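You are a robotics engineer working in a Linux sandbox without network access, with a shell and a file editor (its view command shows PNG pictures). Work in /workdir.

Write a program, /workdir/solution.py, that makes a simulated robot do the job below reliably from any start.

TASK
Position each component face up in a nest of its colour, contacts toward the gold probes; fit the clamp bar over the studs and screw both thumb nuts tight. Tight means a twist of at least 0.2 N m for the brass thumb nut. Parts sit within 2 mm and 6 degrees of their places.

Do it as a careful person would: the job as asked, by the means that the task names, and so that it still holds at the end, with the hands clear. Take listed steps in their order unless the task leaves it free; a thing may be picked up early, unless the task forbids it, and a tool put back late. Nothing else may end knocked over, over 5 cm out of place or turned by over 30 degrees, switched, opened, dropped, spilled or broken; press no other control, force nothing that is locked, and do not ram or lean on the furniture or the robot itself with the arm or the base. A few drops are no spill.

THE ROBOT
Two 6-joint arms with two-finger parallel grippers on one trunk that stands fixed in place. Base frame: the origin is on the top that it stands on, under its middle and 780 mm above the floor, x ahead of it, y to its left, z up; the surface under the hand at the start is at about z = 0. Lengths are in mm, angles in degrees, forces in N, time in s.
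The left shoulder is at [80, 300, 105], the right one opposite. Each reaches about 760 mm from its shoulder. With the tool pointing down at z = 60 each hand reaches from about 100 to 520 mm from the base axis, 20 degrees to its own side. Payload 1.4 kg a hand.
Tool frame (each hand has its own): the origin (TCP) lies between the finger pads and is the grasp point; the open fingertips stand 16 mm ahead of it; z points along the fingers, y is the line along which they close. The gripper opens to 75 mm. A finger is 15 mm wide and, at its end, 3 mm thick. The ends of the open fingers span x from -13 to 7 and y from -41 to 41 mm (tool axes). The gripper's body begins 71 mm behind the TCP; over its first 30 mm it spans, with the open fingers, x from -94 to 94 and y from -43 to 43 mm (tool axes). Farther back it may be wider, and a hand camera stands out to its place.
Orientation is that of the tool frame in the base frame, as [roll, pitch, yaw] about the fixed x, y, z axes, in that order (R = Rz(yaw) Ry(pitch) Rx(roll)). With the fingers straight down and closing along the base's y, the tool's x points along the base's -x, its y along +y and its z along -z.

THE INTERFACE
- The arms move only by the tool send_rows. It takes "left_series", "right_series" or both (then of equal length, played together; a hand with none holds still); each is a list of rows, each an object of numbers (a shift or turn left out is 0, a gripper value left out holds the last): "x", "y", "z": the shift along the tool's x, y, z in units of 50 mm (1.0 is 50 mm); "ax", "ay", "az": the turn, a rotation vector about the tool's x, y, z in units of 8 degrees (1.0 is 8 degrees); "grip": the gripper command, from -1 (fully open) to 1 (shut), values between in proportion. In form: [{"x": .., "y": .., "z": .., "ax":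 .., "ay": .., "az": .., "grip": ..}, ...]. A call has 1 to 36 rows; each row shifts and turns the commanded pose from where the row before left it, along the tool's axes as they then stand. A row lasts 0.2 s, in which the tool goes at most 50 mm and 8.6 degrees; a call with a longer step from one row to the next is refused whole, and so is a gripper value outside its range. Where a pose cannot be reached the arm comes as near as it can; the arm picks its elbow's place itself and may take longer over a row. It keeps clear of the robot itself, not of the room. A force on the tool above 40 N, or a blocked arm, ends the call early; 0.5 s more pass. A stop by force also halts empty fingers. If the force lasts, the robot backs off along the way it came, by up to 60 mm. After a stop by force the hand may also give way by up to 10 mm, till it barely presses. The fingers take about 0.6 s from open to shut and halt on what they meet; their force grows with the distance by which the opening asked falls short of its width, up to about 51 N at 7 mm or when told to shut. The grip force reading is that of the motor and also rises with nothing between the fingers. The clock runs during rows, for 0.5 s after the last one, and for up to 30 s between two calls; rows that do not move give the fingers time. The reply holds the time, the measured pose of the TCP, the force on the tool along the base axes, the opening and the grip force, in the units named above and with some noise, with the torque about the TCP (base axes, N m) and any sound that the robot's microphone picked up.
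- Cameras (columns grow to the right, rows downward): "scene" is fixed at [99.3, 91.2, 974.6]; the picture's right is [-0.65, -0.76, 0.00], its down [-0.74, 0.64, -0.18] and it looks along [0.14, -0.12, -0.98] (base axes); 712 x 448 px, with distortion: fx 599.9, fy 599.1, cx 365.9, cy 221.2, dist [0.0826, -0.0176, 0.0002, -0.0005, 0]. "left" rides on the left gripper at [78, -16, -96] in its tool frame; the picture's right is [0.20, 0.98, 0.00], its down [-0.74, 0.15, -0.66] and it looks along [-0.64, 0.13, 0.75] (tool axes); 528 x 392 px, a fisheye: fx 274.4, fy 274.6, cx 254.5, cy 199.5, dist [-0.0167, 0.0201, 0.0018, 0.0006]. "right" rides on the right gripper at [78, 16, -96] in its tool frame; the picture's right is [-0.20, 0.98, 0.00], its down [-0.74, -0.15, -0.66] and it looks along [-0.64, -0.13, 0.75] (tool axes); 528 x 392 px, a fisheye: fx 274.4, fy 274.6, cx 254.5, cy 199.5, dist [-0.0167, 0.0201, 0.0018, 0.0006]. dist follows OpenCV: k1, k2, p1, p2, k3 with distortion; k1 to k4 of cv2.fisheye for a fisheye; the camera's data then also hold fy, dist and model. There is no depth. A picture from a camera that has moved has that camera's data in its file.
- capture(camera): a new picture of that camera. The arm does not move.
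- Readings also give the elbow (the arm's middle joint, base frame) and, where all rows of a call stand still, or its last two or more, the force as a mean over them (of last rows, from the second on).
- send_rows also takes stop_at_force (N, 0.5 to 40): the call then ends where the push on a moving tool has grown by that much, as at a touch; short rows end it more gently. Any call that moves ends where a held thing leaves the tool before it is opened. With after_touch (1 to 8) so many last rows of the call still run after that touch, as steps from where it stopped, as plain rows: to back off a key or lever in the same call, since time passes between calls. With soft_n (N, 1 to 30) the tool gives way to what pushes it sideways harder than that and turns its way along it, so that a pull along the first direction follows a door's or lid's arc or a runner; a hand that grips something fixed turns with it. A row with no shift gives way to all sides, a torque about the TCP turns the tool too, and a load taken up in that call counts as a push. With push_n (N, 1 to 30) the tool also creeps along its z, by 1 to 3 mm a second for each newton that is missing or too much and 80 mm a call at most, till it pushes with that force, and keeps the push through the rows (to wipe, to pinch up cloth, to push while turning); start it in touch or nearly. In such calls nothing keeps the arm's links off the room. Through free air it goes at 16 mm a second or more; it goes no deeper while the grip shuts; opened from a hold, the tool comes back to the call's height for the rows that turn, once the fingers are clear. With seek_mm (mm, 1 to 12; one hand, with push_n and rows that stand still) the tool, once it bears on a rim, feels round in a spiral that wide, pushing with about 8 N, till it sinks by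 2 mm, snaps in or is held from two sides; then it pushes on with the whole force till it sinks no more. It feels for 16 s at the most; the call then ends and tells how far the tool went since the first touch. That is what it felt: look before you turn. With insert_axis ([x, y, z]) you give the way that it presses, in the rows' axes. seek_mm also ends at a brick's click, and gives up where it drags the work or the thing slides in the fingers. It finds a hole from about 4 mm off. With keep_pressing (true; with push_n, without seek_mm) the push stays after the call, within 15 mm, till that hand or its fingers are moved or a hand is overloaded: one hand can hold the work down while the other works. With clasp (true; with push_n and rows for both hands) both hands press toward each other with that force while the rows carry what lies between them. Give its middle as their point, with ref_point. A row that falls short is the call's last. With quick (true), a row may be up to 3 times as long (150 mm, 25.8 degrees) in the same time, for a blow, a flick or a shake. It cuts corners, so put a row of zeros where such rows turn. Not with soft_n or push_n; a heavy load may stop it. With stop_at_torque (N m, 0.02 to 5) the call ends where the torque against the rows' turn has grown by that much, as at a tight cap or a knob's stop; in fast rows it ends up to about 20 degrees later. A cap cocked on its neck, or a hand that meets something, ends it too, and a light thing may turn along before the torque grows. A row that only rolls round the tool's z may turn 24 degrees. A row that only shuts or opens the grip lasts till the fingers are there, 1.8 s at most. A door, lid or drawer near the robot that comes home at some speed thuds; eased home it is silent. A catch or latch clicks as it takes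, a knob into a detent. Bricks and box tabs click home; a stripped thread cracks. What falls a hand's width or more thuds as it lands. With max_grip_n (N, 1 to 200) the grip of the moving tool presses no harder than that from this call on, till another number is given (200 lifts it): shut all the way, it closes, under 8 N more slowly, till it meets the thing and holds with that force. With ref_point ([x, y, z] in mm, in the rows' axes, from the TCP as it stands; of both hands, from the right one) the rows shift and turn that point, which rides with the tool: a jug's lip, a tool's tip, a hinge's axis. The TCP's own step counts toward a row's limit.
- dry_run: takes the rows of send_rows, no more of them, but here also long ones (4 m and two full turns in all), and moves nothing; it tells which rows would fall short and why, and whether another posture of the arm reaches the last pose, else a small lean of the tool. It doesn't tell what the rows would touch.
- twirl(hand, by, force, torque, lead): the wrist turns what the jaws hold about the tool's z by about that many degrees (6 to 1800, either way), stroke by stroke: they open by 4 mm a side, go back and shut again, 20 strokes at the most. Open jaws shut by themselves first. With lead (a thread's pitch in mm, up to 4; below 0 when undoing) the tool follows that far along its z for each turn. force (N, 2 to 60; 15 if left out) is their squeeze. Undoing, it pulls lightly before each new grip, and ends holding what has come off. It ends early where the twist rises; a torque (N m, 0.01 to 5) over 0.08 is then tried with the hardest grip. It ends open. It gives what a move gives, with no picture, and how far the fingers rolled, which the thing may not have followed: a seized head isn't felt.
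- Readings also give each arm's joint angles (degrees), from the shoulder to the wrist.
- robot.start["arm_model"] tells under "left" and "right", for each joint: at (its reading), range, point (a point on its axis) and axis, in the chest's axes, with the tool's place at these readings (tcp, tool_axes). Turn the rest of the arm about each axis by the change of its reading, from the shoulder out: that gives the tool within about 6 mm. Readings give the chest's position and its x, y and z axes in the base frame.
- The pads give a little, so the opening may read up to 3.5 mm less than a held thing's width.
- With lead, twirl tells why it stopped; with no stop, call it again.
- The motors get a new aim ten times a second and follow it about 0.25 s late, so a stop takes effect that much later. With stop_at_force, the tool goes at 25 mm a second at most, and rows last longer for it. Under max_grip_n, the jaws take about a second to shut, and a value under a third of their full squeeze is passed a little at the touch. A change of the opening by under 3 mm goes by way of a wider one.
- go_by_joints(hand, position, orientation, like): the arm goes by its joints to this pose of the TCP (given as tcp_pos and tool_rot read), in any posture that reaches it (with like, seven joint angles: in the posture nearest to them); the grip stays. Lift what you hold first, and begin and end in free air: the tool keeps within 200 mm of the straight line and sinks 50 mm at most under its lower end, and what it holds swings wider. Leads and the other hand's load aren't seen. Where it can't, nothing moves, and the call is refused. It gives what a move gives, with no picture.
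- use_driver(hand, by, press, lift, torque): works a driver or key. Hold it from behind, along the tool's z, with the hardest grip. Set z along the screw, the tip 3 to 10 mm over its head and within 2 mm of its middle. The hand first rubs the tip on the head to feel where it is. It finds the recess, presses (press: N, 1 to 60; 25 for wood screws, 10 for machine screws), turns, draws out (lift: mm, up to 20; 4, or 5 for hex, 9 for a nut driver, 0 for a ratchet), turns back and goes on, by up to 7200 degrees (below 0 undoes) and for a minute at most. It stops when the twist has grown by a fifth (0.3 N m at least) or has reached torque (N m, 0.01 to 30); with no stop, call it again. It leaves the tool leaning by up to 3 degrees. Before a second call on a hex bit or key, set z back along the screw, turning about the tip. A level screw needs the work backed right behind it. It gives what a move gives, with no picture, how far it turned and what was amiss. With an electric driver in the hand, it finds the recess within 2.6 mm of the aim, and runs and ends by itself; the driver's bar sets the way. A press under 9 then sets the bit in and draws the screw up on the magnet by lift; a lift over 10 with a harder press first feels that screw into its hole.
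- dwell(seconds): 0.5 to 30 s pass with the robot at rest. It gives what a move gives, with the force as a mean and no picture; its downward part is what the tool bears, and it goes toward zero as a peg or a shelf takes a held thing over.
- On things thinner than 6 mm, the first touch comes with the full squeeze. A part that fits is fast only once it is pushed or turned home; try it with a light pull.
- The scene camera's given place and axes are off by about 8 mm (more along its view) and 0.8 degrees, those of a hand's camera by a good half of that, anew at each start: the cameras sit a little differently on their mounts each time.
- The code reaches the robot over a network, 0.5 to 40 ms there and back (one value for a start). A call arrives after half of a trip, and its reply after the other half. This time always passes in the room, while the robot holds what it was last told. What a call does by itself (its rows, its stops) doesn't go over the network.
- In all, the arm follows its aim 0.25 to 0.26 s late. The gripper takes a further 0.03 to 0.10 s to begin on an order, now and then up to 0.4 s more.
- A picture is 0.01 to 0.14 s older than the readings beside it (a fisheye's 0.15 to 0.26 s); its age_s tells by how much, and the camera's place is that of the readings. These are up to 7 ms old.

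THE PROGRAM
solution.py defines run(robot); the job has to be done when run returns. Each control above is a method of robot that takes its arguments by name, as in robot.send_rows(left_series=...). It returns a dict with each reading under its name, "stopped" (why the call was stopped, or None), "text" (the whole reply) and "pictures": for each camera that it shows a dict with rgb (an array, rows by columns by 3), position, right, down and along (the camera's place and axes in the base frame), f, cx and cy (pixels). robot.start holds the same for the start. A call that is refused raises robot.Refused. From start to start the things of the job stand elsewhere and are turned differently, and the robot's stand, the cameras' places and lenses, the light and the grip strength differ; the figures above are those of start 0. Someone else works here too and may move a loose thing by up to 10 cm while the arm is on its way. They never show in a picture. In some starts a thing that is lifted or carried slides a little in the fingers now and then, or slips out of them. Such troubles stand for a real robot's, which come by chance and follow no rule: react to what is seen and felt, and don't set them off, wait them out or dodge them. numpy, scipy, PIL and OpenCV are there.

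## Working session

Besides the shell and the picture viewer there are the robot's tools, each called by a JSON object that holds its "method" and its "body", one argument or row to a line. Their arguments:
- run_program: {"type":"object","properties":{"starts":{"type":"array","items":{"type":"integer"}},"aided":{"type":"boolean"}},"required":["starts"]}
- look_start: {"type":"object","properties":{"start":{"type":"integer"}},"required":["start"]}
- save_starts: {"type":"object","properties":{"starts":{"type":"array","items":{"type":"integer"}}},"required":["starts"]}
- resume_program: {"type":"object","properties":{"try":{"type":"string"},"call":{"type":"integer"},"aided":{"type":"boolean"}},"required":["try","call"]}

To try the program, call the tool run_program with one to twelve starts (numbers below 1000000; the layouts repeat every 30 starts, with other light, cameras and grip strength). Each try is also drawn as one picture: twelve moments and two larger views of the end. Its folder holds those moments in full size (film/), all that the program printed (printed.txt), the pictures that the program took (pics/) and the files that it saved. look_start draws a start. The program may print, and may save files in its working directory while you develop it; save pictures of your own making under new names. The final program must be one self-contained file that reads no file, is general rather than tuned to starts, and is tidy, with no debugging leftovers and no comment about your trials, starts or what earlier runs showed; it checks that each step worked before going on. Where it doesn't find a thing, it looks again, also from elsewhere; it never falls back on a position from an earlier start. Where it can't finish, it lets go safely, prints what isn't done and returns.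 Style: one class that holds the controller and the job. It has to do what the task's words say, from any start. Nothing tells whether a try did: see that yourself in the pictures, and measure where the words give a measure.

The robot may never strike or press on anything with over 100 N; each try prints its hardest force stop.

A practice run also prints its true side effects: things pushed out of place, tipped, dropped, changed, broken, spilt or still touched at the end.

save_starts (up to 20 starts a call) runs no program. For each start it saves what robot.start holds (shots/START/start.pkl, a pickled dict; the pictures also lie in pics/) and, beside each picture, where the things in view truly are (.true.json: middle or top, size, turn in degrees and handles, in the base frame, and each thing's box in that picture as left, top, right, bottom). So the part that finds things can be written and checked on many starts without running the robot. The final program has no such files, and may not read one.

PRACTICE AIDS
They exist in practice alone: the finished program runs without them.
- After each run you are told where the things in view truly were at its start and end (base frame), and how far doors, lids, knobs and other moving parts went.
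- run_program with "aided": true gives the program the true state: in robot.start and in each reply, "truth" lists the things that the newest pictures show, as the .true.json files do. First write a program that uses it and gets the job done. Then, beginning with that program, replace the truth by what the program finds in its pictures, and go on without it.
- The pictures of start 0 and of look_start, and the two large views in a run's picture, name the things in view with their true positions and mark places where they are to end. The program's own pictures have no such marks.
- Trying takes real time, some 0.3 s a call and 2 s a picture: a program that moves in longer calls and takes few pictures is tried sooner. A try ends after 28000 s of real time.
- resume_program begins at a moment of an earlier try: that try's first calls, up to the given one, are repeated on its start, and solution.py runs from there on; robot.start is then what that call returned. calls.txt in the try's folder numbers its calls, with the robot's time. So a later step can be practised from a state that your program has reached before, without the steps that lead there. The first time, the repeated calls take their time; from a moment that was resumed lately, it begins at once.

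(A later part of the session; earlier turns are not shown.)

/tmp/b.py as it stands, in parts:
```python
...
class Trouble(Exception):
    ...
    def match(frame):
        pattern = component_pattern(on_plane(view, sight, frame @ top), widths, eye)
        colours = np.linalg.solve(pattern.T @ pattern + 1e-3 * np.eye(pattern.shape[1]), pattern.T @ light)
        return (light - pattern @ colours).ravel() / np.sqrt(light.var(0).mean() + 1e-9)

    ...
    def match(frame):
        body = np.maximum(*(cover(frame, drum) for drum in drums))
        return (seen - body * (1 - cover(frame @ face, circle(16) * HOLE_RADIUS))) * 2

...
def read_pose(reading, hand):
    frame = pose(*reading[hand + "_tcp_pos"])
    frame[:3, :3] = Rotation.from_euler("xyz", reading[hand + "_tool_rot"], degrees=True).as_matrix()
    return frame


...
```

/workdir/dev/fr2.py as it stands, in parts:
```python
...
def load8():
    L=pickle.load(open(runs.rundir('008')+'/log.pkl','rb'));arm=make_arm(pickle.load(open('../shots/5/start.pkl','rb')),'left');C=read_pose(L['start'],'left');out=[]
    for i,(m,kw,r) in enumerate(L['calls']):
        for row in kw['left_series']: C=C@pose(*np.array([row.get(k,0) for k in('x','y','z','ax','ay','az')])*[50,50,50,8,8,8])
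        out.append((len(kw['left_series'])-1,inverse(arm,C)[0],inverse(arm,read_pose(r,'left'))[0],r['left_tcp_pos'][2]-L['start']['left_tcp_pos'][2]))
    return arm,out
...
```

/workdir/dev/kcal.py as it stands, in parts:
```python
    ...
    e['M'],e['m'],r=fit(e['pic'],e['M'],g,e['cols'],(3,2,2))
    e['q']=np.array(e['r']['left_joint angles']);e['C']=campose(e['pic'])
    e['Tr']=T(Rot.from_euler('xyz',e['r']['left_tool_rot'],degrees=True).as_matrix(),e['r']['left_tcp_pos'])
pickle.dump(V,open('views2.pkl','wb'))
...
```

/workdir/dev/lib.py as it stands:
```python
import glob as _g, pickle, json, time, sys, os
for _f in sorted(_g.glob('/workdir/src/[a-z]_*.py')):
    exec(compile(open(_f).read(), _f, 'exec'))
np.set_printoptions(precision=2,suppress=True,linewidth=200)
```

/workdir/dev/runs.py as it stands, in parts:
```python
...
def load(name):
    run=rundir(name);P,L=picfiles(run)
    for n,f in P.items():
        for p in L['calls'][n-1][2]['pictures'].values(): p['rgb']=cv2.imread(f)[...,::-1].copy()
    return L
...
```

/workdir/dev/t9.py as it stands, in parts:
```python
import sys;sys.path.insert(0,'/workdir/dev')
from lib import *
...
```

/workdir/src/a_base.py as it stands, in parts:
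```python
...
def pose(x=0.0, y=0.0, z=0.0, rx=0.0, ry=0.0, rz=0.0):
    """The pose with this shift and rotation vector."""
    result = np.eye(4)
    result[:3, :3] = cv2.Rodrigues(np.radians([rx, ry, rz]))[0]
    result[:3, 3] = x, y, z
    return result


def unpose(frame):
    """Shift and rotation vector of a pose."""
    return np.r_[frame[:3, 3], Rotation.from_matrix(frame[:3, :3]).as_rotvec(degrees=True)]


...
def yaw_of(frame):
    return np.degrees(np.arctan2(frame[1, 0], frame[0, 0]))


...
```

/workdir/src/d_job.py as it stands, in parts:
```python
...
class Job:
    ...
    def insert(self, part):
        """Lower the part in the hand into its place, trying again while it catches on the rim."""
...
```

```bash
cd /workdir; W=135 dev/lg 022_start6 184 190; W=135 dev/lg 022_start6 337 341; W=125 dev/lg 022_start6 366 572 "fixture\|settle\|dry" ; W=135 dev/lg 022_start6 573 632 "settle\|dry"
```

```text
[184 221]   chosen ('l', 0, 0, 0, 0, 34, 0.0, 16, 20, 34)
[186 224]   pick 20.0 [134.09 119.64  -1.94   8.75  -8.85 -54.04] 0.89 [ -5.36  15.61 -79.99   0.42  -0.47   0.38]
[188 225]   pick 6.0 [134.87 118.29  -3.3    8.4   -7.63 -53.39] 0.89 [  1.08   0.52 -24.62  -0.7   -1.26   0.74]
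[190 227]   pick 0.0 [136.93 118.29  -4.67   7.69  -6.91 -51.37] 0.8 [ 3.25 -1.56 -9.04 -1.15 -0.3   2.03]
[190 227] TROUBLE seating a yellow component it is no longer where it was seen
[337 378]   chosen ('l', 270, 0, 0, 0, 30, 0.09, 28, 20, 31)
[339 384]   pick 25.5 [313.3  318.02  -0.98  -0.72   0.38 -93.51] 0.93 [  5.11   1.76 -68.28  -0.58   0.21  -4.  ]
[341 386]   pick 11.5 [312.99 315.35  -3.01  -0.35  -0.57 -97.55] 0.64 [  1.35  -0.97 -29.84  -0.14   0.55  -4.35]
[341 386] TROUBLE tightening a thumb nut it is no longer where it was seen
[367 403]   pick 25.5 [314.37 318.26  -1.72   0.29   0.09 -63.01] 0.96 [  3.24   2.24 -68.46   0.32  -0.28  -3.5 ]
[369 405]   pick 11.5 [311.79 319.95   2.19   1.09   0.95 -65.05] 0.95 [ -1.21   2.6  -23.83   0.05  -1.41  -2.26]
[371 406]   pick 0.0 [311.91 319.08   2.97  -1.28   0.06 -66.86] 0.87 [ -0.27  -0.85 -11.14  -1.     0.8   -1.75]
[373 408]   width 24.8 56.0
[376 415]    in hand [-0.54 -0.21  1.43 -0.09 -0.02  0.05] [-0.54 -0.21  1.43 -0.09 -0.02  0.05] 0.924 24.8
[376 415]   AIM 0.0
[378 416]    in hand [ 0.02 -0.01  0.05 -0.18 -0.23  0.05] [ 0.02 -0.01  0.05 -0.18 -0.23  0.05] 0.911 24.8
[379 417]     at [ 0.79  0.38 19.83  0.21 -0.14  0.02] [13.27  3.38] [-0.2, -0.5, -0.4]
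[380 417]    in hand [ 0.34  0.05 -0.3  -0.11 -0.74  0.05] [ 0.34  0.05 -0.3  -0.11 -0.74  0.05] 0.916 24.8
[381 418]     at [ 0.04 -0.02 16.69 -0.03 -0.3   0.14] [10.33  2.47] [-0.6, 2.1, -1.1]
[382 419]     at [-0.45  0.04 15.59  0.18 -0.21 -0.27] [9.14 2.35] [0.6, -0.1, -0.6]
[383 421]     at [ 0.25 -0.01  7.83 -0.19  0.21 -0.25] [4.98 1.1 ] [0.3, 0.1, 2.1]
[384 421]    in hand [-0.17  0.01  0.62 -0.15 -1.12  0.09] [-0.17  0.01  0.62 -0.15 -1.12  0.09] 0.924 24.8
[384 421]     at [-0.9   0.04  8.18 -0.43 -1.03 -0.33] [4.08 1.18] [0.3, 0.1, 2.1]
[387 424]   gap 7.23 0.87 [ 0.96  0.55 39.04]
[412 424]   yaws left [ 96. -96.]
[415 428]   gap 7.01 0.91 [ 2.46  1.19 37.7 ]
[418 437]    turned [-0.4, -1.8, 5.4] [-0.03, 0.08, 0.07] 24.8
[420 438]   gap 6.11 0.94 [ 0.62  0.69 25.47]
[423 451]    turned [-0.5, 1.8, 2.8] [-0.39, -0.06, 0.02] 24.5
[425 452]   gap 5.63 0.94 [-1.27 -1.28 24.03]
[428 465]    turned [-2.3, 1.0, 2.7] [-0.33, -0.2, 0.06] 24.5
[430 466]   gap 5.15 0.95 [-1.74 -2.11 24.6 ]
[433 480]    turned [-1.2, 1.4, 2.5] [-0.43, -0.13, 0.01] 24.8
[435 481]   gap 4.51 0.94 [-2.74 -2.42 24.41]
[438 494]    turned [-1.9, -0.5, 2.2] [-0.24, -0.14, 0.06] 24.2
[440 495]   gap 3.96 0.94 [-1.02 -4.07 24.68]
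[443 508]    turned [-2.5, 0.2, 2.8] [-0.22, -0.26, 0.08] 24.8
[445 509]   gap 3.45 0.95 [-1.08 -4.8  23.44]
[448 523]    turned [-1.8, 3.1, 1.2] [-0.45, -0.15, 0.08] 24.8
[450 524]   gap 3.01 0.94 [-1.51 -5.28 23.24]
[453 537]    turned [-1.2, 1.5, 1.8] [-0.47, -0.16, 0.05] 24.5
[455 538]   gap 2.44 0.95 [-0.43 -6.04 23.35]
[458 551]    turned [-2.1, 3.3, 3.1] [-0.77, -0.1, 0.03] 24.5
[460 552]   gap 2.06 0.95 [-0.27 -5.85 22.46]
[463 565]    turned [-2.5, 1.9, 2.6] [-0.52, -0.1, 0.07] 24.8
[465 566]   gap 1.39 0.95 [ 2.06 -5.25 21.57]
[468 580]    turned [0.5, -2.0, -0.1] [-0.04, 0.01, 0.02] 0.0
[470 580]   gap 0.96 0.95 [ -2.53 -37.7   19.98]
[473 596]    turned [-5.0, 3.0, 2.5] [-0.62, -0.18, 0.14] 22.0
[475 597]   gap 0.71 0.95 [12.42 -6.37 20.99]
[478 610]    turned [0.1, -2.1, 1.0] [0.02, 0.0, 0.06] 0.0
[480 611]   gap 0.3 0.95 [ -2.37 -37.07  20.68]
[483 624]    turned [-0.4, -1.2, -0.3] [0.04, 0.0, 0.03] 0.0
[485 625]   gap 0.28 0.94 [ -3.79 -37.13  20.3 ]
[488 638]    turned [0.3, -1.7, -0.3] [-0.06, 0.05, 0.01] 0.0
[490 639]   gap -0.03 0.94 [ -1.56 -37.37  19.94]
[493 653]    turned [0.8, -2.5, -0.4] [0.0, -0.04, 0.02] 0.0
[495 654]   gap 0.32 0.95 [ -2.91 -36.99  20.52]
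[498 667]    turned [-2.2, 2.3, -0.6] [-0.01, 0.02, 0.0] 0.0
[500 668]   gap 0.1 0.95 [ -2.89 -37.35  19.1 ]
[503 681]    turned [-0.1, 1.1, -0.3] [0.0, -0.04, 0.01] 0.0
[505 682]   gap 0.31 0.95 [ -2.93 -37.29  21.2 ]
[508 696]    turned [1.2, -0.9, 0.2] [0.03, -0.02, 0.02] 0.0
[510 697]   gap 0.22 0.95 [ -3.1  -40.59  20.69]
[513 710]    turned [1.2, -1.4, 0.1] [-0.01, 0.02, 0.01] 0.0
[515 711]   gap 0.11 0.94 [ -3.58 -41.91  20.33]
[518 724]    turned [1.7, -3.9, 0.6] [0.01, 0.0, 0.05] 0.0
[520 725]   gap 0.12 0.94 [ -2.95 -43.79  21.64]
[523 739]    turned [0.1, -2.2, -0.3] [0.03, 0.0, -0.01] 0.0
[524 740] TROUBLE tightening a thumb nut it does not come tight
[528 749] scene [218.23  32.22   0.     0.     0.    23.89]
[528 749] bins [(array([287., 357.], dtype=float32), array([437., 458.], dtype=float32)), (array([277., 493.], dtype=float32)
[553 749]   yaws left [ 96. -96.]
[557 760]   gap 0.71 0.93 [-2.42 23.56 46.7 ]
[558 761] STOP stopped in row 2 (left hand): the force on the tool passed its limit at 40 N (the readings are from after the 
[560 768]    turned [-3.2, -1.6, 0.9] [0.0, 0.07, 0.03] 0.0
[562 769]   gap 0.46 0.94 [ 17.11 -33.73  18.93]
[565 778] STOP stopped in row 4 (left hand): the torque grew by the amount asked; the commanded pose is now the measured one 
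[570 783]   twist [0.0, 0.31, 0.25, 0.36, 0.46, 0.57]
[570 783]    turned [-3.2, 4.6, 0.4] [-0.39, -0.21, 0.57] 24.5
[572 784]   gap 0.67 0.94 [-2.88  0.18 22.14]
[572 784] CHECKPOINT s572
[572 784] FIT thumb nut
[572 784]   scene guesses [([581.0, -101.0], -0.14), ([648.0, 201.0], 0.57), ([340.0, 139.0], 0.82)]
[576 789]   lookout [340.13 139.18   1.66] left
[576 789]    cand [331.91 149.     6.25  55.63 -29.84 113.39] 0.96
[584 789]   plan [('l', 180, -70, 0, 0, 46, 0.11, 27, None, -20), ('r', 0, 30, 0, 0, 8, 0.19, 26, None, -31), ('r', 180, -30, 0, 0, 14,
[585 789]   chosen ('l', 180, -70, 0, 0, 46, 0.11, 27, None, -20)
[587 793]   pick 25.5 [333.13 148.86   2.83  26.05  47.61 -51.49] 0.94 [-20.54   0.4  -67.06   0.87   0.17   0.19]
[589 795]   pick 11.5 [333.15 148.53   2.73  24.08  44.04 -54.12] 0.92 [ -4.7   -2.4  -27.43  -1.26   3.79  -0.98]
[591 796]   pick 0.0 [333.28 147.61   3.26  25.    39.53 -55.37] 0.94 [ 2.27  2.09 -8.9   1.06  3.75 -2.83]
[593 798]   width 24.5 56.4
[595 800]   spot [370.  60.   0.  -0.  -0. -90.]
[598 803]   blocked 0.0
[605 813]   lookout [370.82  58.7    2.67] left
[605 813]    cand [372.13  59.49   3.1   40.04 -36.29  89.33] 0.96
[605 813]    cand [373.79  58.67   0.68  35.81  36.14 -85.  ] 0.94
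[613 813]   plan [('r', 0, 30, 0, 0, 29, 0.03, 25, None, -2), ('l', 180, -70, 0, 0, 42, 0.03, 26, None, -7)]
[613 813]   chosen ('r', 0, 30, 0, 0, 29, 0.03, 25, None, -2)
[632 842] mount [ 79.64  18.58 -92.45 -29.43 -36.42  96.61] 0.9153846153846154
[632 842]  cal [10.07 -6.89  8.21 -1.51 -0.29 -0.68] 1.0 118
[632 842]  cal [ 8.43 -7.58  5.94 -0.93  0.07 -0.82] 0.9923664122137404 130
[632 842] TROUBLE tightening a thumb nut the hand's camera did not show the fixture clearly
```

```bash
cd /workdir; python3 - <<'E'
import sys;sys.path.insert(0,'/workdir/dev')
from lib import *
import re,collections
L=pickle.load(open('runs/022_start6/log.pkl','rb'))
for n in (461,462,463,464,466,467,468,469):
    m,kw,r=L['calls'][n-1]
    rows=kw.get('left_series')
    print(n,m,len(rows),{k:v for k,v in kw.items() if 'series' not in k},r['left_tcp_pos'],r['left_tool_rot'],r['time'],r['left_joint angles'])
    if n==466: print(r['text'][:1500])
C=collections.Counter()
for s in (3,4,6):
  for i,(m,kw,r) in enumerate(pickle.load(open(f'runs/022_start{s}/log.pkl','rb'))['calls']):
    if isinstance(r,dict) and m not in('capture','dry_run'):
        for l in r['text'].split('\n'):
            if not re.match(r'(left_|right_|time|chest)',l): C[m,re.sub(r'[-\d.]+','#',l)[:200]]+=1
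for k,v in C.items(): print(v,k)
E
```

```text
461 send_rows 26 {} [155.6, -3.6, 72.5] [179.2, -0.4, -159.9] 558.2 [64.4, 12.2, 0.0, 103.1, 65.6, 89.7, 84.5]
462 send_rows 2 {'max_grip_n': 200} [152.4, 1.3, 72.2] [178.1, -0.5, -159.9] 559.4 [64.6, 11.9, 0.0, 103.6, 66.5, 89.7, 84.7]
463 send_rows 26 {'stop_at_torque': 0.16} [150.9, -3.6, 71.0] [-178.8, 1.7, 10.5] 565.2 [80.4, 11.6, 0.0, 103.9, 65.7, 88.3, -89.1]
464 send_rows 2 {} [152.7, -9.0, 70.3] [-177.9, 1.8, 10.6] 566.2 [80.2, 13.6, 0.0, 101.6, 66.9, 88.2, -89.3]
466 send_rows 26 {} [172.4, -6.8, 73.0] [-178.9, 3.1, -159.2] 572.5 [63.7, 12.1, 0.0, 102.6, 63.9, 92.9, 84.4]
time: 572.5
left_tcp_pos: [172.4, -6.8, 73.0]
left_tool_rot: [-178.9, 3.1, -159.2]
left_ft_force: [4.4, 2.1, 0.8]
left_ft_torque: [0.02, 0.01, -0.11]
left_gripper_width: 37.8
left_finger_force: 0.2
left_joint angles: [63.7, 12.1, 0.0, 102.6, 63.9, 92.9, 84.4]
left_elbow: [93.0, 232.0, 362.8]
right_tcp_pos: [110.0, -483.3, 125.3]
right_tool_rot: [180.0, 0.2, 105.1]
right_ft_force: [0.7, 0.6, 0.1]
right_ft_torque: [0.01, -0.01, -0.03]
right_gripper_width: 75.0
right_finger_force: 0.0
right_joint angles: [-74.8, -8.5, 0.0, 112.4, 75.9, 90.0, 0.1]
right_elbow: [54.9, -282.0, 366.0]
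left joints allow a turn about the tool's z of: [210.0, -30.0]
chest position: [-0.0, 0.0, 105.0]
chest axes: [[1.0, 0.0, 0.0], [0.0, 1.0, 0.0], [0.0, 0.0, 1.0]]
467 send_rows 2 {'max_grip_n': 200} [165.0, -7.6, 73.6] [-179.3, 1.3, -159.0] 573.6 [64.0, 12.1, 0.0, 102.6, 64.5, 91.2, 85.0]
468 send_rows 26 {'stop_at_torque': 0.16} [157.8, -18.2, 68.7] [178.5, 1.1, 9.0] 579.5 [79.9, 12.5, 0.0, 103.4, 62.7, 88.8, -91.1]
469 send_rows 2 {} [162.5, -36.3, 71.1] [176.8, 1.1, 8.6] 580.4 [79.6, 14.7, 0.0, 100.1, 61.9, 88.8, -91.7]
859 ('send_rows', "left joints allow a turn about the tool's z of: [#, #]")
290 ('send_rows', "right joints allow a turn about the tool's z of: [#, #]")
2 ('send_rows', 'stopped in row # (left hand): the torque grew by the amount asked; the commanded pose is now the measured one')
1 ('send_rows', 'stopped in row # (right hand): the held thing left the tool; the commanded pose is now the measured one')
117 ('send_rows', 'stops so far: #, the hardest at # N')
1 ('send_rows', 'stopped in row # (left hand): the force on the tool passed its limit at # N (the readings are from after the stop); the commanded pose is now the measured one')
1 ('go_by_joints', 'stops so far: #, the hardest at # N')
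```

```bash
cd /workdir; cat > dev/drift.py <<'E'
import sys;sys.path.insert(0,'/workdir/dev')
from lib import *
L=pickle.load(open(f'runs/{sys.argv[1]}/log.pkl','rb'));lo,hi=map(int,sys.argv[2:4]);least=int(sys.argv[4]) if len(sys.argv)>4 else 0
cmd={h:read_pose(L['start'],h) for h in('left','right')}
for i,(m,kw,r) in enumerate(L['calls']):
    if not isinstance(r,dict): continue
    if m=='go_by_joints':
        h=kw['hand'];cmd[h]=read_pose({h+'_tcp_pos':kw['position'],h+'_tool_rot':kw['orientation']},h)
    elif m=='send_rows':
        h='left' if 'left_series' in kw else 'right'
        for row in kw[h+'_series']: cmd[h]=cmd[h]@pose(*np.array([row.get(k,0) for k in('x','y','z','ax','ay','az')])*[50,50,50,8,8,8])
        if r['stopped']: cmd[h]=read_pose(r,h)
    else: continue
    if lo<=i+1<=hi and len(kw.get(h+'_series',[0]*99))>=least:
        now=read_pose(r,h);print(i+1,m[:4],len(kw.get(h+'_series',[])),[k for k in kw if 'series' not in k][:1],cmd[h][:3,3].round(),round(yaw_of(cmd[h])),(now-cmd[h])[:3,3].round(1),unpose(now@inv(cmd[h]))[3:].round(1),r[h+'_ft_force'],r[h+'_gripper_width'])
E
python3 dev/drift.py 022_start6 413 484; python3 dev/drift.py 022_start6 525 566;  python3 dev/drift.py 022_start3 0 560 22
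```

```text
413 send 2 [] [150.   3.  94.] -159 [ 2.6 -1.   0.8] [-0.   0.2  0.3] [0.4, -1.2, 0.2] 37.8
414 send 2 [] [150.   3.  91.] -159 [ 2.1 -0.   0.7] [-0.   0.2  0.3] [0.9, -1.9, 0.5] 37.8
416 send 2 [] [150.   2.  77.] -159 [ 2.2 -0.9  3.6] [-0.5 -0.1  0.3] [0.4, 0.0, 0.9] 37.8
417 send 2 ['max_grip_n'] [150.   2.  77.] -159 [ 1.8 -0.1  3.2] [-0.2  0.1  0.2] [-0.3, 0.9, 0.8] 24.8
418 send 26 ['stop_at_torque'] [152.  -0.  72.] 9 [-1.2 -2.3  7.3] [-0.6  0.9  0.8] [-0.4, -1.8, 5.4] 24.8
419 send 2 [] [151.  -3.  79.] 9 [1.1 1.1 0.3] [ 0.2 -0.2  0.2] [-0.1, 0.8, -0.9] 37.8
421 send 26 [] [150.   0.  78.] -159 [ 2.3 -2.  -0.1] [ 0.2  0.1 -0.2] [0.3, -2.2, -0.4] 37.8
422 send 2 ['max_grip_n'] [150.   0.  78.] -159 [0.8 1.  0.3] [ 1.   0.4 -0.2] [-0.5, -0.1, 0.2] 24.5
423 send 26 ['stop_at_torque'] [153.  -2.  73.] 9 [1.  0.  4.2] [0.3 0.1 1.1] [-0.5, 1.8, 2.8] 24.5
424 send 2 [] [154.  -2.  77.] 10 [ 0.9 -1.1  0.4] [0.1 0.  0.2] [-0.7, 2.2, -1.2] 38.4
426 send 26 [] [150.   0.  77.] -159 [ 1.7 -2.9  0.3] [ 0.   0.  -0.1] [-0.1, 1.3, -0.9] 38.4
427 send 2 ['max_grip_n'] [150.   0.  77.] -159 [-0.   0.9  0.5] [ 1.   0.5 -0.1] [-0.6, 0.2, -0.2] 24.8
428 send 26 ['stop_at_torque'] [153.  -2.  72.] 9 [1.  0.4 4.2] [ 0.6 -0.1  1.3] [-2.3, 1.0, 2.7] 24.5
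429 send 2 [] [154.  -2.  76.] 10 [ 1.3 -1.6  0.9] [-0.1 -0.1  0.1] [-0.8, 0.6, -1.0] 38.8
431 send 26 [] [150.   1.  77.] -159 [ 1.4 -4.3  0.5] [0.1 0.1 0.1] [-0.1, -1.4, 0.4] 38.8
432 send 2 ['max_grip_n'] [150.   1.  77.] -159 [-0.7  0.1  0.6] [ 1.1  0.6 -0.3] [-1.1, -0.1, 0.2] 24.8
433 send 26 ['stop_at_torque'] [153.  -2.  72.] 9 [ 1.5 -0.4  4.3] [0.6 0.  1.4] [-1.2, 1.4, 2.5] 24.8
434 send 2 [] [155.  -2.  76.] 10 [ 1.5 -1.7  0.4] [ 0.2 -0.1  0.2] [-0.3, 1.6, 0.7] 37.8
436 send 26 [] [150.   1.  76.] -159 [ 2.9 -4.5  0.5] [ 0.3 -0.  -0.3] [0.3, -0.8, 1.0] 37.8
437 send 2 ['max_grip_n'] [150.   1.  76.] -159 [ 0.5  0.6 -0. ] [ 1.2  0.3 -0.3] [0.0, -0.5, 0.4] 24.5
438 send 26 ['stop_at_torque'] [153.  -2.  71.] 9 [ 0.7 -0.4  4.3] [0.7 0.4 1.3] [-1.9, -0.5, 2.2] 24.2
439 send 2 [] [154.  -3.  75.] 10 [ 1.4 -3.5  0.8] [ 0.1  0.2 -0. ] [-0.9, 1.5, -1.3] 38.4
441 send 26 [] [150.   1.  76.] -159 [ 2.3 -5.   0.1] [ 0.6  0.1 -0.4] [0.1, -0.9, 0.2] 38.4
442 send 2 ['max_grip_n'] [150.   1.  76.] -159 [-0.2  0.2 -0.8] [ 1.8  0.7 -0.4] [0.7, 0.4, 0.0] 24.8
443 send 26 ['stop_at_torque'] [153.  -2.  71.] 9 [ 0.9 -0.6  3.1] [1.2 0.1 1. ] [-2.5, 0.2, 2.8] 24.8
444 send 2 [] [154.  -3.  74.] 10 [ 1.3 -4.1  0.8] [0.1 0.  0.1] [-1.4, 0.9, -0.8] 37.8
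446 send 26 [] [150.   1.  75.] -159 [ 3.1 -4.5  0.1] [ 0.9  0.1 -0.5] [-0.1, -1.4, 0.6] 37.8
447 send 2 ['max_grip_n'] [150.   1.  75.] -159 [ 0.6  0.4 -0.4] [ 1.6  0.4 -0.4] [-0.2, 1.0, 0.6] 25.1
448 send 26 ['stop_at_torque'] [153.  -2.  70.] 9 [ 0.  -0.6  3.1] [1.1 0.5 1.1] [-1.8, 3.1, 1.2] 24.8
449 send 2 [] [153.  -3.  73.] 10 [ 2.8 -4.7  0.6] [0.3 0.1 0.3] [0.0, 1.1, -0.4] 37.8
451 send 26 [] [150.   1.  75.] -159 [ 3.8 -4.6 -0.1] [ 0.9 -0.3 -0.3] [0.8, -1.1, -0.9] 37.8
452 send 2 ['max_grip_n'] [150.   1.  75.] -159 [ 0.8  0.6 -1. ] [ 2.   0.4 -0.5] [0.5, 0.9, 0.4] 24.5
453 send 26 ['stop_at_torque'] [153.  -2.  70.] 9 [-0.  -0.8  2.9] [1.4 0.5 1.4] [-1.2, 1.5, 1.8] 24.5
454 send 2 [] [153.  -3.  72.] 10 [ 2.1 -5.5  0.8] [0.1 0.1 0.1] [-0.9, 2.1, -0.5] 38.4
456 send 26 [] [150.   1.  74.] -159 [ 3.6 -4.6  0.1] [ 1.3 -0.2 -0.5] [1.0, 0.9, 0.8] 38.4
457 send 2 ['max_grip_n'] [150.   1.  74.] -159 [ 1.1  0.6 -0.7] [ 2.   0.4 -0.6] [-0.4, 0.4, 0.1] 24.8
458 send 26 ['stop_at_torque'] [153.  -2.  69.] 9 [-0.3 -0.7  2.5] [1.6 0.6 1.7] [-2.1, 3.3, 3.1] 24.5
459 send 2 [] [153.  -3.  72.] 10 [ 2.1 -5.7  0.2] [0.5 0.2 0.2] [-0.7, 1.9, -0.6] 38.8
461 send 26 [] [150.   0.  74.] -159 [ 5.3 -3.9 -1.1] [ 1.7 -0.2 -0.5] [1.5, -0.8, 0.9] 38.8
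462 send 2 ['max_grip_n'] [150.   0.  74.] -159 [ 2.1  1.  -1.4] [ 2.7  0.2 -0.5] [-0.4, 0.6, 0.8] 25.1
463 send 26 ['stop_at_torque'] [153.  -2.  69.] 9 [-2.  -1.2  2.4] [1.6 1.1 1.9] [-2.5, 1.9, 2.6] 24.8
464 send 2 [] [151.  -4.  71.] 11 [ 1.8 -5.4 -0.7] [0.9 0.3 0.1] [-0.6, 2.3, -0.3] 37.8
466 send 26 [] [150.  -0.  73.] -159 [22.  -6.8 -0. ] [ 1.2 -4.2  0.3] [4.4, 2.1, 0.8] 37.8
467 send 2 ['max_grip_n'] [150.  -0.  73.] -159 [14.6 -7.6  0.6] [ 0.9 -2.3  0.5] [2.1, -0.7, -0.1] 0.0
468 send 26 ['stop_at_torque'] [153.  -3.  68.] 9 [  4.8 -15.5   0.7] [-0.9  0.1  0.5] [0.5, -2.0, -0.1] 0.0
469 send 2 [] [158. -18.  69.] 9 [  4.7 -18.1   2.4] [-1.7 -0.3 -0.4] [-1.2, 2.5, -1.7] 37.8
471 send 26 [] [150.   2.  73.] -159 [13.8 -3.5 -1. ] [ 2.4 -2.  -0.3] [2.4, -0.6, 0.8] 38.1
472 send 2 ['max_grip_n'] [150.   2.  73.] -159 [ 8.8  2.2 -1.7] [ 3.3 -0.9 -0.1] [1.9, 3.1, 0.3] 22.6
473 send 26 ['stop_at_torque'] [153.  -1.  68.] 9 [-10.2  -4.9   2.2] [1.5 3.2 1.5] [-5.0, 3.0, 2.5] 22.0
474 send 2 [] [143.  -6.  70.] 10 [ 1.  -6.8 -0.2] [1.2 0.4 0.3] [0.0, 2.5, -0.4] 38.1
476 send 26 [] [151.   0.  72.] -159 [ 23.6 -10.4   0.7] [ 0.7 -4.7  0.5] [5.2, -0.3, 0.8] 38.1
477 send 2 ['max_grip_n'] [151.   0.  72.] -159 [  8.1 -11.9   3.1] [ 0.2 -0.7  0.1] [1.0, -0.6, 0.4] 0.0
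478 send 26 ['stop_at_torque'] [153.  -3.  67.] 9 [  4.6 -15.4   0.7] [-0.5  0.2  0.3] [0.1, -2.1, 1.0] 0.0
479 send 2 [] [158. -18.  68.] 9 [  4.1 -18.2   2.6] [-1.7 -0.4 -0.2] [0.3, -2.7, -0.1] 37.8
481 send 26 [] [150.   2.  72.] -159 [ 24.  -11.    0.5] [ 0.7 -4.2  0.5] [4.8, 2.1, 1.0] 38.1
482 send 2 ['max_grip_n'] [150.   2.  72.] -159 [17.8  0.5  0.2] [ 3.3 -2.8 -0. ] [4.7, 2.2, 1.1] 0.0
483 send 26 ['stop_at_torque'] [153.  -1.  67.] 9 [  5.6 -16.7   0.8] [-0.2 -0.3  0.6] [-0.4, -1.2, -0.3] 0.0
484 send 2 [] [158. -18.  68.] 9 [  4.7 -18.1   2.1] [-1.3 -0.3  0. ] [0.3, 1.8, 0.4] 38.1
525 send 4 [] [164. -43.  93.] 9 [  4.9 -21.5   2. ] [-0.3 -0.   0.2] [-0.7, 2.4, -0.9] 38.1
526 send 19 [] [186. 156. 128.] 128 [  5.6 -23.6   1.6] [-0.1 -0.2  0.1] [0.5, 0.2, 0.4] 38.1
527 send 17 [] [113. 486. 128.] -107 [  3.  -20.1   1.8] [ 0.5 -0.2  0.5] [0.7, -0.2, 0.3] 38.1
554 send 17 [] [186. 156. 128.] 128 [  4.7 -20.6   1.3] [-0.4  0.1  0.7] [-0.5, 0.3, -0.5] 38.1
555 send 13 [] [150.   3.  94.] -159 [  5.1 -20.7   2.3] [-0.  -0.1  0.2] [-1.8, 3.2, -2.4] 38.1
556 send 2 [] [150.   3.  91.] -159 [  5.6 -22.3   4.8] [-0.4 -0.2  0.2] [-0.3, 0.5, 0.9] 38.1
558 send 2 [] [155. -20.  81.] -159 [0. 0. 0.] [ 0. -0.  0.] [1.1, 0.5, 0.4] 38.1
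559 send 2 ['max_grip_n'] [155. -20.  81.] -159 [ 0.1  0.4 -0.1] [ 0.1  0.  -0. ] [0.1, 0.0, -0.2] 0.0
560 send 26 ['stop_at_torque'] [152.  -1.  66.] 9 [-12.8 -13.5   2.8] [-2.9  2.8 -0.9] [-3.2, -1.6, 0.9] 0.0
561 send 2 [] [139. -14.  69.] 7 [  1.4 -18.8   3.7] [-4.1 -0.6 -0.8] [0.5, -1.2, -0.3] 37.8
563 send 26 [] [149.   4.  72.] -159 [-0.9 -1.8 -0.5] [ 0.1  0.  -0.4] [-0.8, 0.1, -0.2] 38.1
564 send 2 ['max_grip_n'] [149.   4.  72.] -159 [-0.8 -1.8 -0.5] [ 0.2 -0.1 -0.3] [0.2, -0.6, -0.1] 24.8
565 send 26 ['stop_at_torque'] [147.   2.  71.] -169 [0. 0. 0.] [ 0.  0. -0.] [1.5, -1.1, 1.2] 24.5
566 send 2 [] [147.   2.  71.] -172 [ 0.4  0.4 -0.1] [0.2 0.1 2.7] [-3.2, 2.7, 0.0] 24.5
1 go_b 0 ['hand'] [397. 297. 114.] -180 [ 0.  -0.2  0. ] [-0. -0. -0.] [0.1, -0.1, -0.4] 75.0
4 go_b 0 ['hand'] [ 398. -296.  121.] -180 [0. 0. 0.] [-0. -0.  0.] [0.5, 0.1, 0.2] 75.0
25 send 22 [] [207. 285.  90.] -174 [0.6 0.2 0.5] [ 0.1 -0.  -0.3] [0.9, 0.3, 0.7] 75.0
136 send 24 [] [256.  -1.  94.] 99 [ 0.4  1.9 -2.3] [-0.1  0.1  0.5] [-0.8, 0.2, -0.4] 25.1
248 send 25 [] [299. -58.  94.] 39 [1.4 1.9 1. ] [-0.3  0.1  0.3] [-1.1, 2.8, -0.4] 23.2
482 send 26 ['stop_at_torque'] [138. 107.  70.] 28 [ 0.2 -2.1  5. ] [-0.5 -0.1  1. ] [-0.3, -3.6, 5.5] 24.6
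485 send 26 [] [146.  93.  76.] -140 [ 0.2 -1.6 -0.2] [-0.2  0.1 -0.3] [1.4, 0.2, 0.0] 37.7
487 send 26 ['stop_at_torque'] [138. 104.  70.] 28 [1.4 0.8 3. ] [ 0.1 -0.4  1.1] [-0.2, 0.1, 2.4] 24.8
490 send 26 [] [146.  93.  75.] -140 [ 0.2 -1.  -0.8] [-0.1  0.2 -0.2] [1.1, -2.5, 0.6] 37.8
492 send 26 ['stop_at_torque'] [139. 105.  70.] 28 [1.4 0.7 2.9] [-0.3 -0.   0.8] [-0.1, -1.6, 3.6] 24.4
495 send 26 [] [146.  94.  75.] -140 [-0.1 -1.2 -0.3] [-0.1  0.1 -0.1] [-0.4, -0.1, -0.5] 38.4
497 send 26 ['stop_at_torque'] [139. 105.  70.] 28 [0.4 0.2 3.7] [-0.2 -0.2  1.2] [0.6, 0.0, 5.5] 24.8
500 send 26 [] [146.  93.  74.] -140 [ 0.3 -2.3 -0.4] [-0.2 -0.1 -0.5] [-0.3, -0.5, 0.1] 37.8
502 send 26 ['stop_at_torque'] [139. 104.  69.] 28 [1.9 1.2 2.8] [ 0.1 -0.4  0.9] [-1.5, 1.7, 2.6] 24.6
505 send 26 [] [146.  93.  74.] -140 [-0.1 -0.4 -0.5] [-0.2  0.2 -0.3] [0.9, -0.8, 1.5] 38.6
507 send 26 ['stop_at_torque'] [139. 104.  68.] 28 [0.3 0.4 3.5] [-0.2 -0.2  0.8] [0.4, 3.0, 1.3] 24.4
510 send 26 [] [146.  93.  73.] -140 [-0.4  0.2 -1.5] [-0.1  0.2 -0.1] [0.7, -1.6, 0.0] 38.4
512 send 26 ['stop_at_torque'] [138. 104.  68.] 28 [1.7 0.8 2.4] [-0.1 -0.3  1.1] [-0.9, -0.5, 2.5] 24.8
515 send 26 [] [146.  93.  73.] -140 [-0.1 -1.4  0.7] [-0.2  0.2 -0.2] [1.8, -1.3, 0.1] 37.8
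517 send 26 ['stop_at_torque'] [139. 104.  67.] 28 [0.8 0.3 4. ] [-0.3 -0.1  0.8] [-0.7, 1.5, 4.1] 24.5
520 send 26 [] [146.  93.  72.] -140 [0.1 0.1 0.4] [-0.2  0.1 -0.4] [0.2, -1.0, 0.5] 38.5
522 send 26 ['stop_at_torque'] [139. 104.  67.] 28 [1.1 0.6 3.8] [-0.1 -0.1  1.3] [-0.5, 0.4, 3.6] 24.4
525 send 26 [] [146.  93.  71.] -140 [ 0.7 -1.4 -0.5] [-0.3  0.  -0.2] [0.3, -1.3, -0.1] 38.4
527 send 26 ['stop_at_torque'] [139. 104.  66.] 28 [1.3 0.8 3.2] [-0.1 -0.   1.2] [-1.4, 0.4, 5.1] 24.8
530 send 26 [] [147.  93.  71.] -140 [ 2. -1.  0.] [-0.3  0.  -0.2] [0.4, -0.9, 0.8] 37.8
532 send 26 ['stop_at_torque'] [139. 104.  66.] 28 [-0.9 -0.2  2.8] [-0.2  0.7  1.1] [0.1, 1.1, 3.9] 24.4
535 send 26 [] [146.  93.  70.] -140 [ 0.9  0.2 -0.4] [-0.1  0.2 -0.1] [-0.1, -1.0, 0.8] 38.4
537 send 26 ['stop_at_torque'] [138.  96.  69.] 140 [0. 0. 0.] [-0.  0. -0.] [1.5, -1.1, 0.0] 24.4
550 go_b 0 ['hand'] [136.  97.  88.] 120 [ 0.1 -0.2 -0.2] [-0. -0. -0.] [0.3, 0.2, -0.3] 38.2
```

```bash
cd /workdir; cat > dev/t9.py <<'E'
import sys;sys.path.insert(0,'/workdir/dev')
from lib import *
def sim(run,f,ns):
    L=Ls[run];cmd={h:read_pose(L['start'],h) for h in('left','right')};out=[]
    for i,(m,kw,r) in enumerate(L['calls']):
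        if not isinstance(r,dict): continue
        if m=='go_by_joints':
            h=kw['hand'];cmd[h]=read_pose({h+'_tcp_pos':kw['position'],h+'_tool_rot':kw['orientation']},h)
        elif m=='send_rows':
            h='left' if 'left_series' in kw else 'right'
            for row in kw[h+'_series']: cmd[h]=cmd[h]@pose(*f(np.array([row.get(k,0) for k in('x','y','z','ax','ay','az')])*[50,50,50,8,8,8],kw))
            if r['stopped']: cmd[h]=read_pose(r,h)
        if i+1 in ns: out.append((read_pose(r,h)-cmd[h])[:3,3].round(1))
    return out
Ls={s:pickle.load(open(f'runs/022_start{s}/log.pkl','rb')) for s in(3,6)}
U=np.array([50,50,50,8,8,8])
H={'none':lambda v,kw:v,'r3':lambda v,kw:(v/U).round(3)*U,'r2':lambda v,kw:(v/U).round(2)*U,'r4':lambda v,kw:(v/U).round(4)*U}
for e in (.1,.25,.5,1):
    H['drop%g'%e]=lambda v,kw,e=e:v*([0,0,0,1,1,1] if norm(v[:3])<e else 1)
    H['dropT%g'%e]=lambda v,kw,e=e:v*([0,0,0,1,1,1] if norm(v[:3])<e and 'stop_at_torque' in kw else 1)
    H['dropN%g'%e]=lambda v,kw,e=e:v*([0,0,0,1,1,1] if norm(v[:3])<e and 'stop_at_torque' not in kw else 1)
for k,f in H.items(): print(k,sim(6,f,(414,454,526,555)),sim(3,f,(248,535)))
for s,n in((6,433),(6,436),(3,502)):
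    print(np.array([[r[k]*u for k,u in zip(('x','y','z','ax','ay','az'),U)] for r in Ls[s]['calls'][n-1][1]['left_series']]).T)
E
python3 dev/t9.py
```

```text
none [array([ 2.1, -0. ,  0.7]), array([ 2.1, -5.5,  0.8]), array([  5.6, -23.6,   1.6]), array([  5.1, -20.7,   2.3])] [array([1.4, 1.9, 1. ]), array([ 0.9,  0.2, -0.4])]
r3 [array([ 1.1, -0.5,  1. ]), array([ 1.4, -6.2,  0.8]), array([  5.3, -24.8,   1.8]), array([  4.3, -21.7,   1.9])] [array([0.9, 2.7, 1.1]), array([ 2.4,  1.8, -0.3])]
r2 [array([-1.2,  8.7,  3.5]), array([-11. ,  19.2,   0.7]), array([-18.8,  27.2,   1.9]), array([-26. ,  31.5,   1.6])] [array([ 2.8,  1.9, -2.3]), array([34.1,  0.3, -8.9])]
r4 [array([ 2.1, -0. ,  0.6]), array([ 2.1, -5.4,  0.7]), array([  5.5, -23.3,   1.5]), array([  5. , -20.4,   2.2])] [array([1.6, 2. , 1.1]), array([ 1.1,  0.4, -0.4])]
drop0.1 [array([ 2.1, -0. ,  0.7]), array([ 2.1, -5.5,  0.8]), array([  5.6, -23.6,   1.6]), array([  5.1, -20.7,   2.3])] [array([1.4, 1.9, 1. ]), array([ 0.9,  0.2, -0.4])]
dropT0.1 [array([ 2.1, -0. ,  0.7]), array([ 2.1, -5.5,  0.8]), array([  5.6, -23.6,   1.6]), array([  5.1, -20.7,   2.3])] [array([1.4, 1.9, 1. ]), array([ 0.9,  0.2, -0.4])]
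dropN0.1 [array([ 2.1, -0. ,  0.7]), array([ 2.1, -5.5,  0.8]), array([  5.6, -23.6,   1.6]), array([  5.1, -20.7,   2.3])] [array([1.4, 1.9, 1. ]), array([ 0.9,  0.2, -0.4])]
drop0.25 [array([ 2.1, -0. ,  0.7]), array([ 2.1, -5.5,  0.8]), array([  5.6, -23.6,   1.6]), array([  5.1, -20.7,   2.3])] [array([1.2, 2.6, 0.9]), array([ 0.5,  1.2, -0.2])]
dropT0.25 [array([ 2.1, -0. ,  0.7]), array([ 2.1, -5.5,  0.8]), array([  5.6, -23.6,   1.6]), array([  5.1, -20.7,   2.3])] [array([1.4, 1.9, 1. ]), array([ 0.9,  0.2, -0.4])]
dropN0.25 [array([ 2.1, -0. ,  0.7]), array([ 2.1, -5.5,  0.8]), array([  5.6, -23.6,   1.6]), array([  5.1, -20.7,   2.3])] [array([1.2, 2.6, 0.9]), array([ 0.5,  1.2, -0.2])]
drop0.5 [array([ 2.1, -0. ,  0.7]), array([ 4.6, -8.2, -0.7]), array([  7.9, -26.3,   0.1]), array([  7.4, -23.4,   0.7])] [array([1.2, 2.6, 0.9]), array([1.4, 1.1, 0.1])]
dropT0.5 [array([ 2.1, -0. ,  0.7]), array([ 22.5, -26.7, -11.4]), array([ 61.6, -82. , -32. ]), array([ 61. , -79.1, -31.3])] [array([1.4, 1.9, 1. ]), array([ 0.9,  0.2, -0.4])]
dropN0.5 [array([ 2.1, -0. ,  0.7]), array([-15.9,  13. ,  11.5]), array([-48.1,  32.1,  33.7]), array([-48.6,  35. ,  34.3])] [array([1.2, 2.6, 0.9]), array([1.4, 1.1, 0.1])]
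drop1 [array([ 2.3, -2.2, -0.7]), array([ 4.6, -9.8, -2.1]), array([  8.2, -26.5,  -0.8]), array([  7.7, -23.6,  -0.1])] [array([ 2.2,  3.8, -1.6]), array([-0.2, -0.2, -2.1])]
dropT1 [array([ 2.1, -0. ,  0.7]), array([ 22.5, -26.7, -11.4]), array([ 61.6, -82. , -32. ]), array([ 61. , -79.1, -31.3])] [array([1.4, 1.9, 1. ]), array([-78.5, 124.7, -18.4])]
dropN1 [array([ 2.3, -2.2, -0.7]), array([-15.8,  11.5,  10.1]), array([-47.8,  31.9,  32.8]), array([-48.3,  34.8,  33.5])] [array([ 2.2,  3.8, -1.6]), array([  79.2, -124.7,   16. ])]
[[-0.08 -0.29 -0.29 -0.28 -0.28 -0.27 -0.26 -0.26 -0.25 -0.25 -0.24 -0.24 -0.24 -0.24 -0.24 -0.25 -0.25 -0.26 -0.26 -0.27 -0.28 -0.28 -0.29 -0.29 -0.29  0.  ]
 [ 0.    0.12  0.13  0.14  0.14  0.14  0.15  0.14  0.14  0.14  0.13  0.12  0.12  0.11  0.1   0.1   0.09  0.09  0.09  0.09  0.09  0.09  0.1   0.1   0.11 -0.  ]
 [ 3.52  0.05  0.07  0.08  0.09  0.1   0.1   0.11  0.11  0.11  0.1   0.1   0.1   0.09  0.08  0.07  0.06  0.05  0.04  0.03  0.02  0.01 -0.   -0.02 -0.03 -0.  ]
 [-0.    0.   -0.   -0.01 -0.01 -0.01 -0.01 -0.02 -0.02 -0.02 -0.02 -0.02 -0.01 -0.01 -0.01 -0.01 -0.    0.    0.    0.01  0.01  0.01  0.01  0.01  0.01 -0.  ]
 [ 0.    0.    0.    0.    0.    0.    0.01  0.01  0.01  0.01  0.02  0.02  0.02  0.02  0.02  0.03  0.03  0.02  0.02  0.02  0.02  0.02  0.01  0.01  0.01 -0.  ]
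 [-0.    8.    8.    8.    8.    8.    8.    8.    8.    8.    8.    8.    8.    8.    8.    8.    8.    8.    8.    8.    8.    8.    8.    8.    8.   -0.  ]]
[[-1.65  0.28  0.27  0.27  0.27  0.26  0.26  0.25  0.24  0.24  0.23  0.23  0.22  0.22  0.22  0.22  0.22  0.23  0.23  0.24  0.25  0.26  0.26  0.27  0.27 -0.  ]
 [-0.55 -0.15 -0.14 -0.14 -0.13 -0.13 -0.13 -0.13 -0.13 -0.13 -0.13 -0.14 -0.14 -0.15 -0.16 -0.16 -0.17 -0.17 -0.18 -0.18 -0.18 -0.18 -0.18 -0.17 -0.16 -0.  ]
 [ 1.51  0.03  0.02  0.   -0.01 -0.02 -0.03 -0.04 -0.05 -0.06 -0.07 -0.08 -0.09 -0.1  -0.1  -0.1  -0.11 -0.11 -0.11 -0.1  -0.1  -0.09 -0.08 -0.07 -0.05  0.  ]
 [-0.56 -0.01 -0.01 -0.01 -0.01 -0.01 -0.01 -0.   -0.    0.    0.01  0.01  0.01  0.01  0.02  0.02  0.02  0.02  0.02  0.01  0.01  0.01  0.01  0.   -0.    0.  ]
 [-0.07 -0.01 -0.01 -0.01 -0.02 -0.02 -0.02 -0.02 -0.02 -0.03 -0.03 -0.02 -0.02 -0.02 -0.02 -0.02 -0.01 -0.01 -0.01 -0.01 -0.   -0.   -0.   -0.   -0.    0.  ]
 [ 1.36 -8.   -8.   -8.   -8.   -8.   -8.   -8.   -8.   -8.   -8.   -8.   -8.   -8.   -8.   -8.   -8.   -8.   -8.   -8.   -8.   -8.   -8.   -8.   -8.   -0.  ]]
[[-0.06  0.83  0.86  0.89  0.91  0.93  0.94  0.95  0.96  0.95  0.95  0.94  0.92  0.91  0.89  0.87  0.85  0.83  0.81  0.79  0.78  0.77  0.77  0.77  0.78 -0.  ]
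 [ 0.01  0.27  0.28  0.28  0.27  0.26  0.24  0.22  0.2   0.18  0.16  0.14  0.13  0.12  0.11  0.1   0.1   0.1   0.11  0.13  0.14  0.16  0.19  0.21  0.23 -0.  ]
 [ 3.52  0.15  0.16  0.16  0.15  0.15  0.14  0.14  0.13  0.12  0.11  0.1   0.09  0.08  0.06  0.05  0.03  0.02  0.   -0.02 -0.03 -0.05 -0.07 -0.09 -0.11  0.  ]
 [-0.   -0.01 -0.01 -0.01 -0.01 -0.01 -0.01 -0.   -0.    0.    0.01  0.01  0.01  0.02  0.02  0.02  0.02  0.02  0.02  0.02  0.02  0.02  0.01  0.01  0.   -0.  ]
 [-0.   -0.04 -0.04 -0.03 -0.03 -0.02 -0.02 -0.02 -0.02 -0.02 -0.02 -0.02 -0.02 -0.02 -0.02 -0.02 -0.03 -0.03 -0.03 -0.04 -0.04 -0.04 -0.05 -0.05 -0.05  0.  ]
 [-0.    8.    8.    8.    8.    8.    8.    8.    8.    8.    8.    8.    8.    8.    8.    8.    8.    8.    8.    8.    8.    8.    8.    8.    8.   -0.  ]]
```

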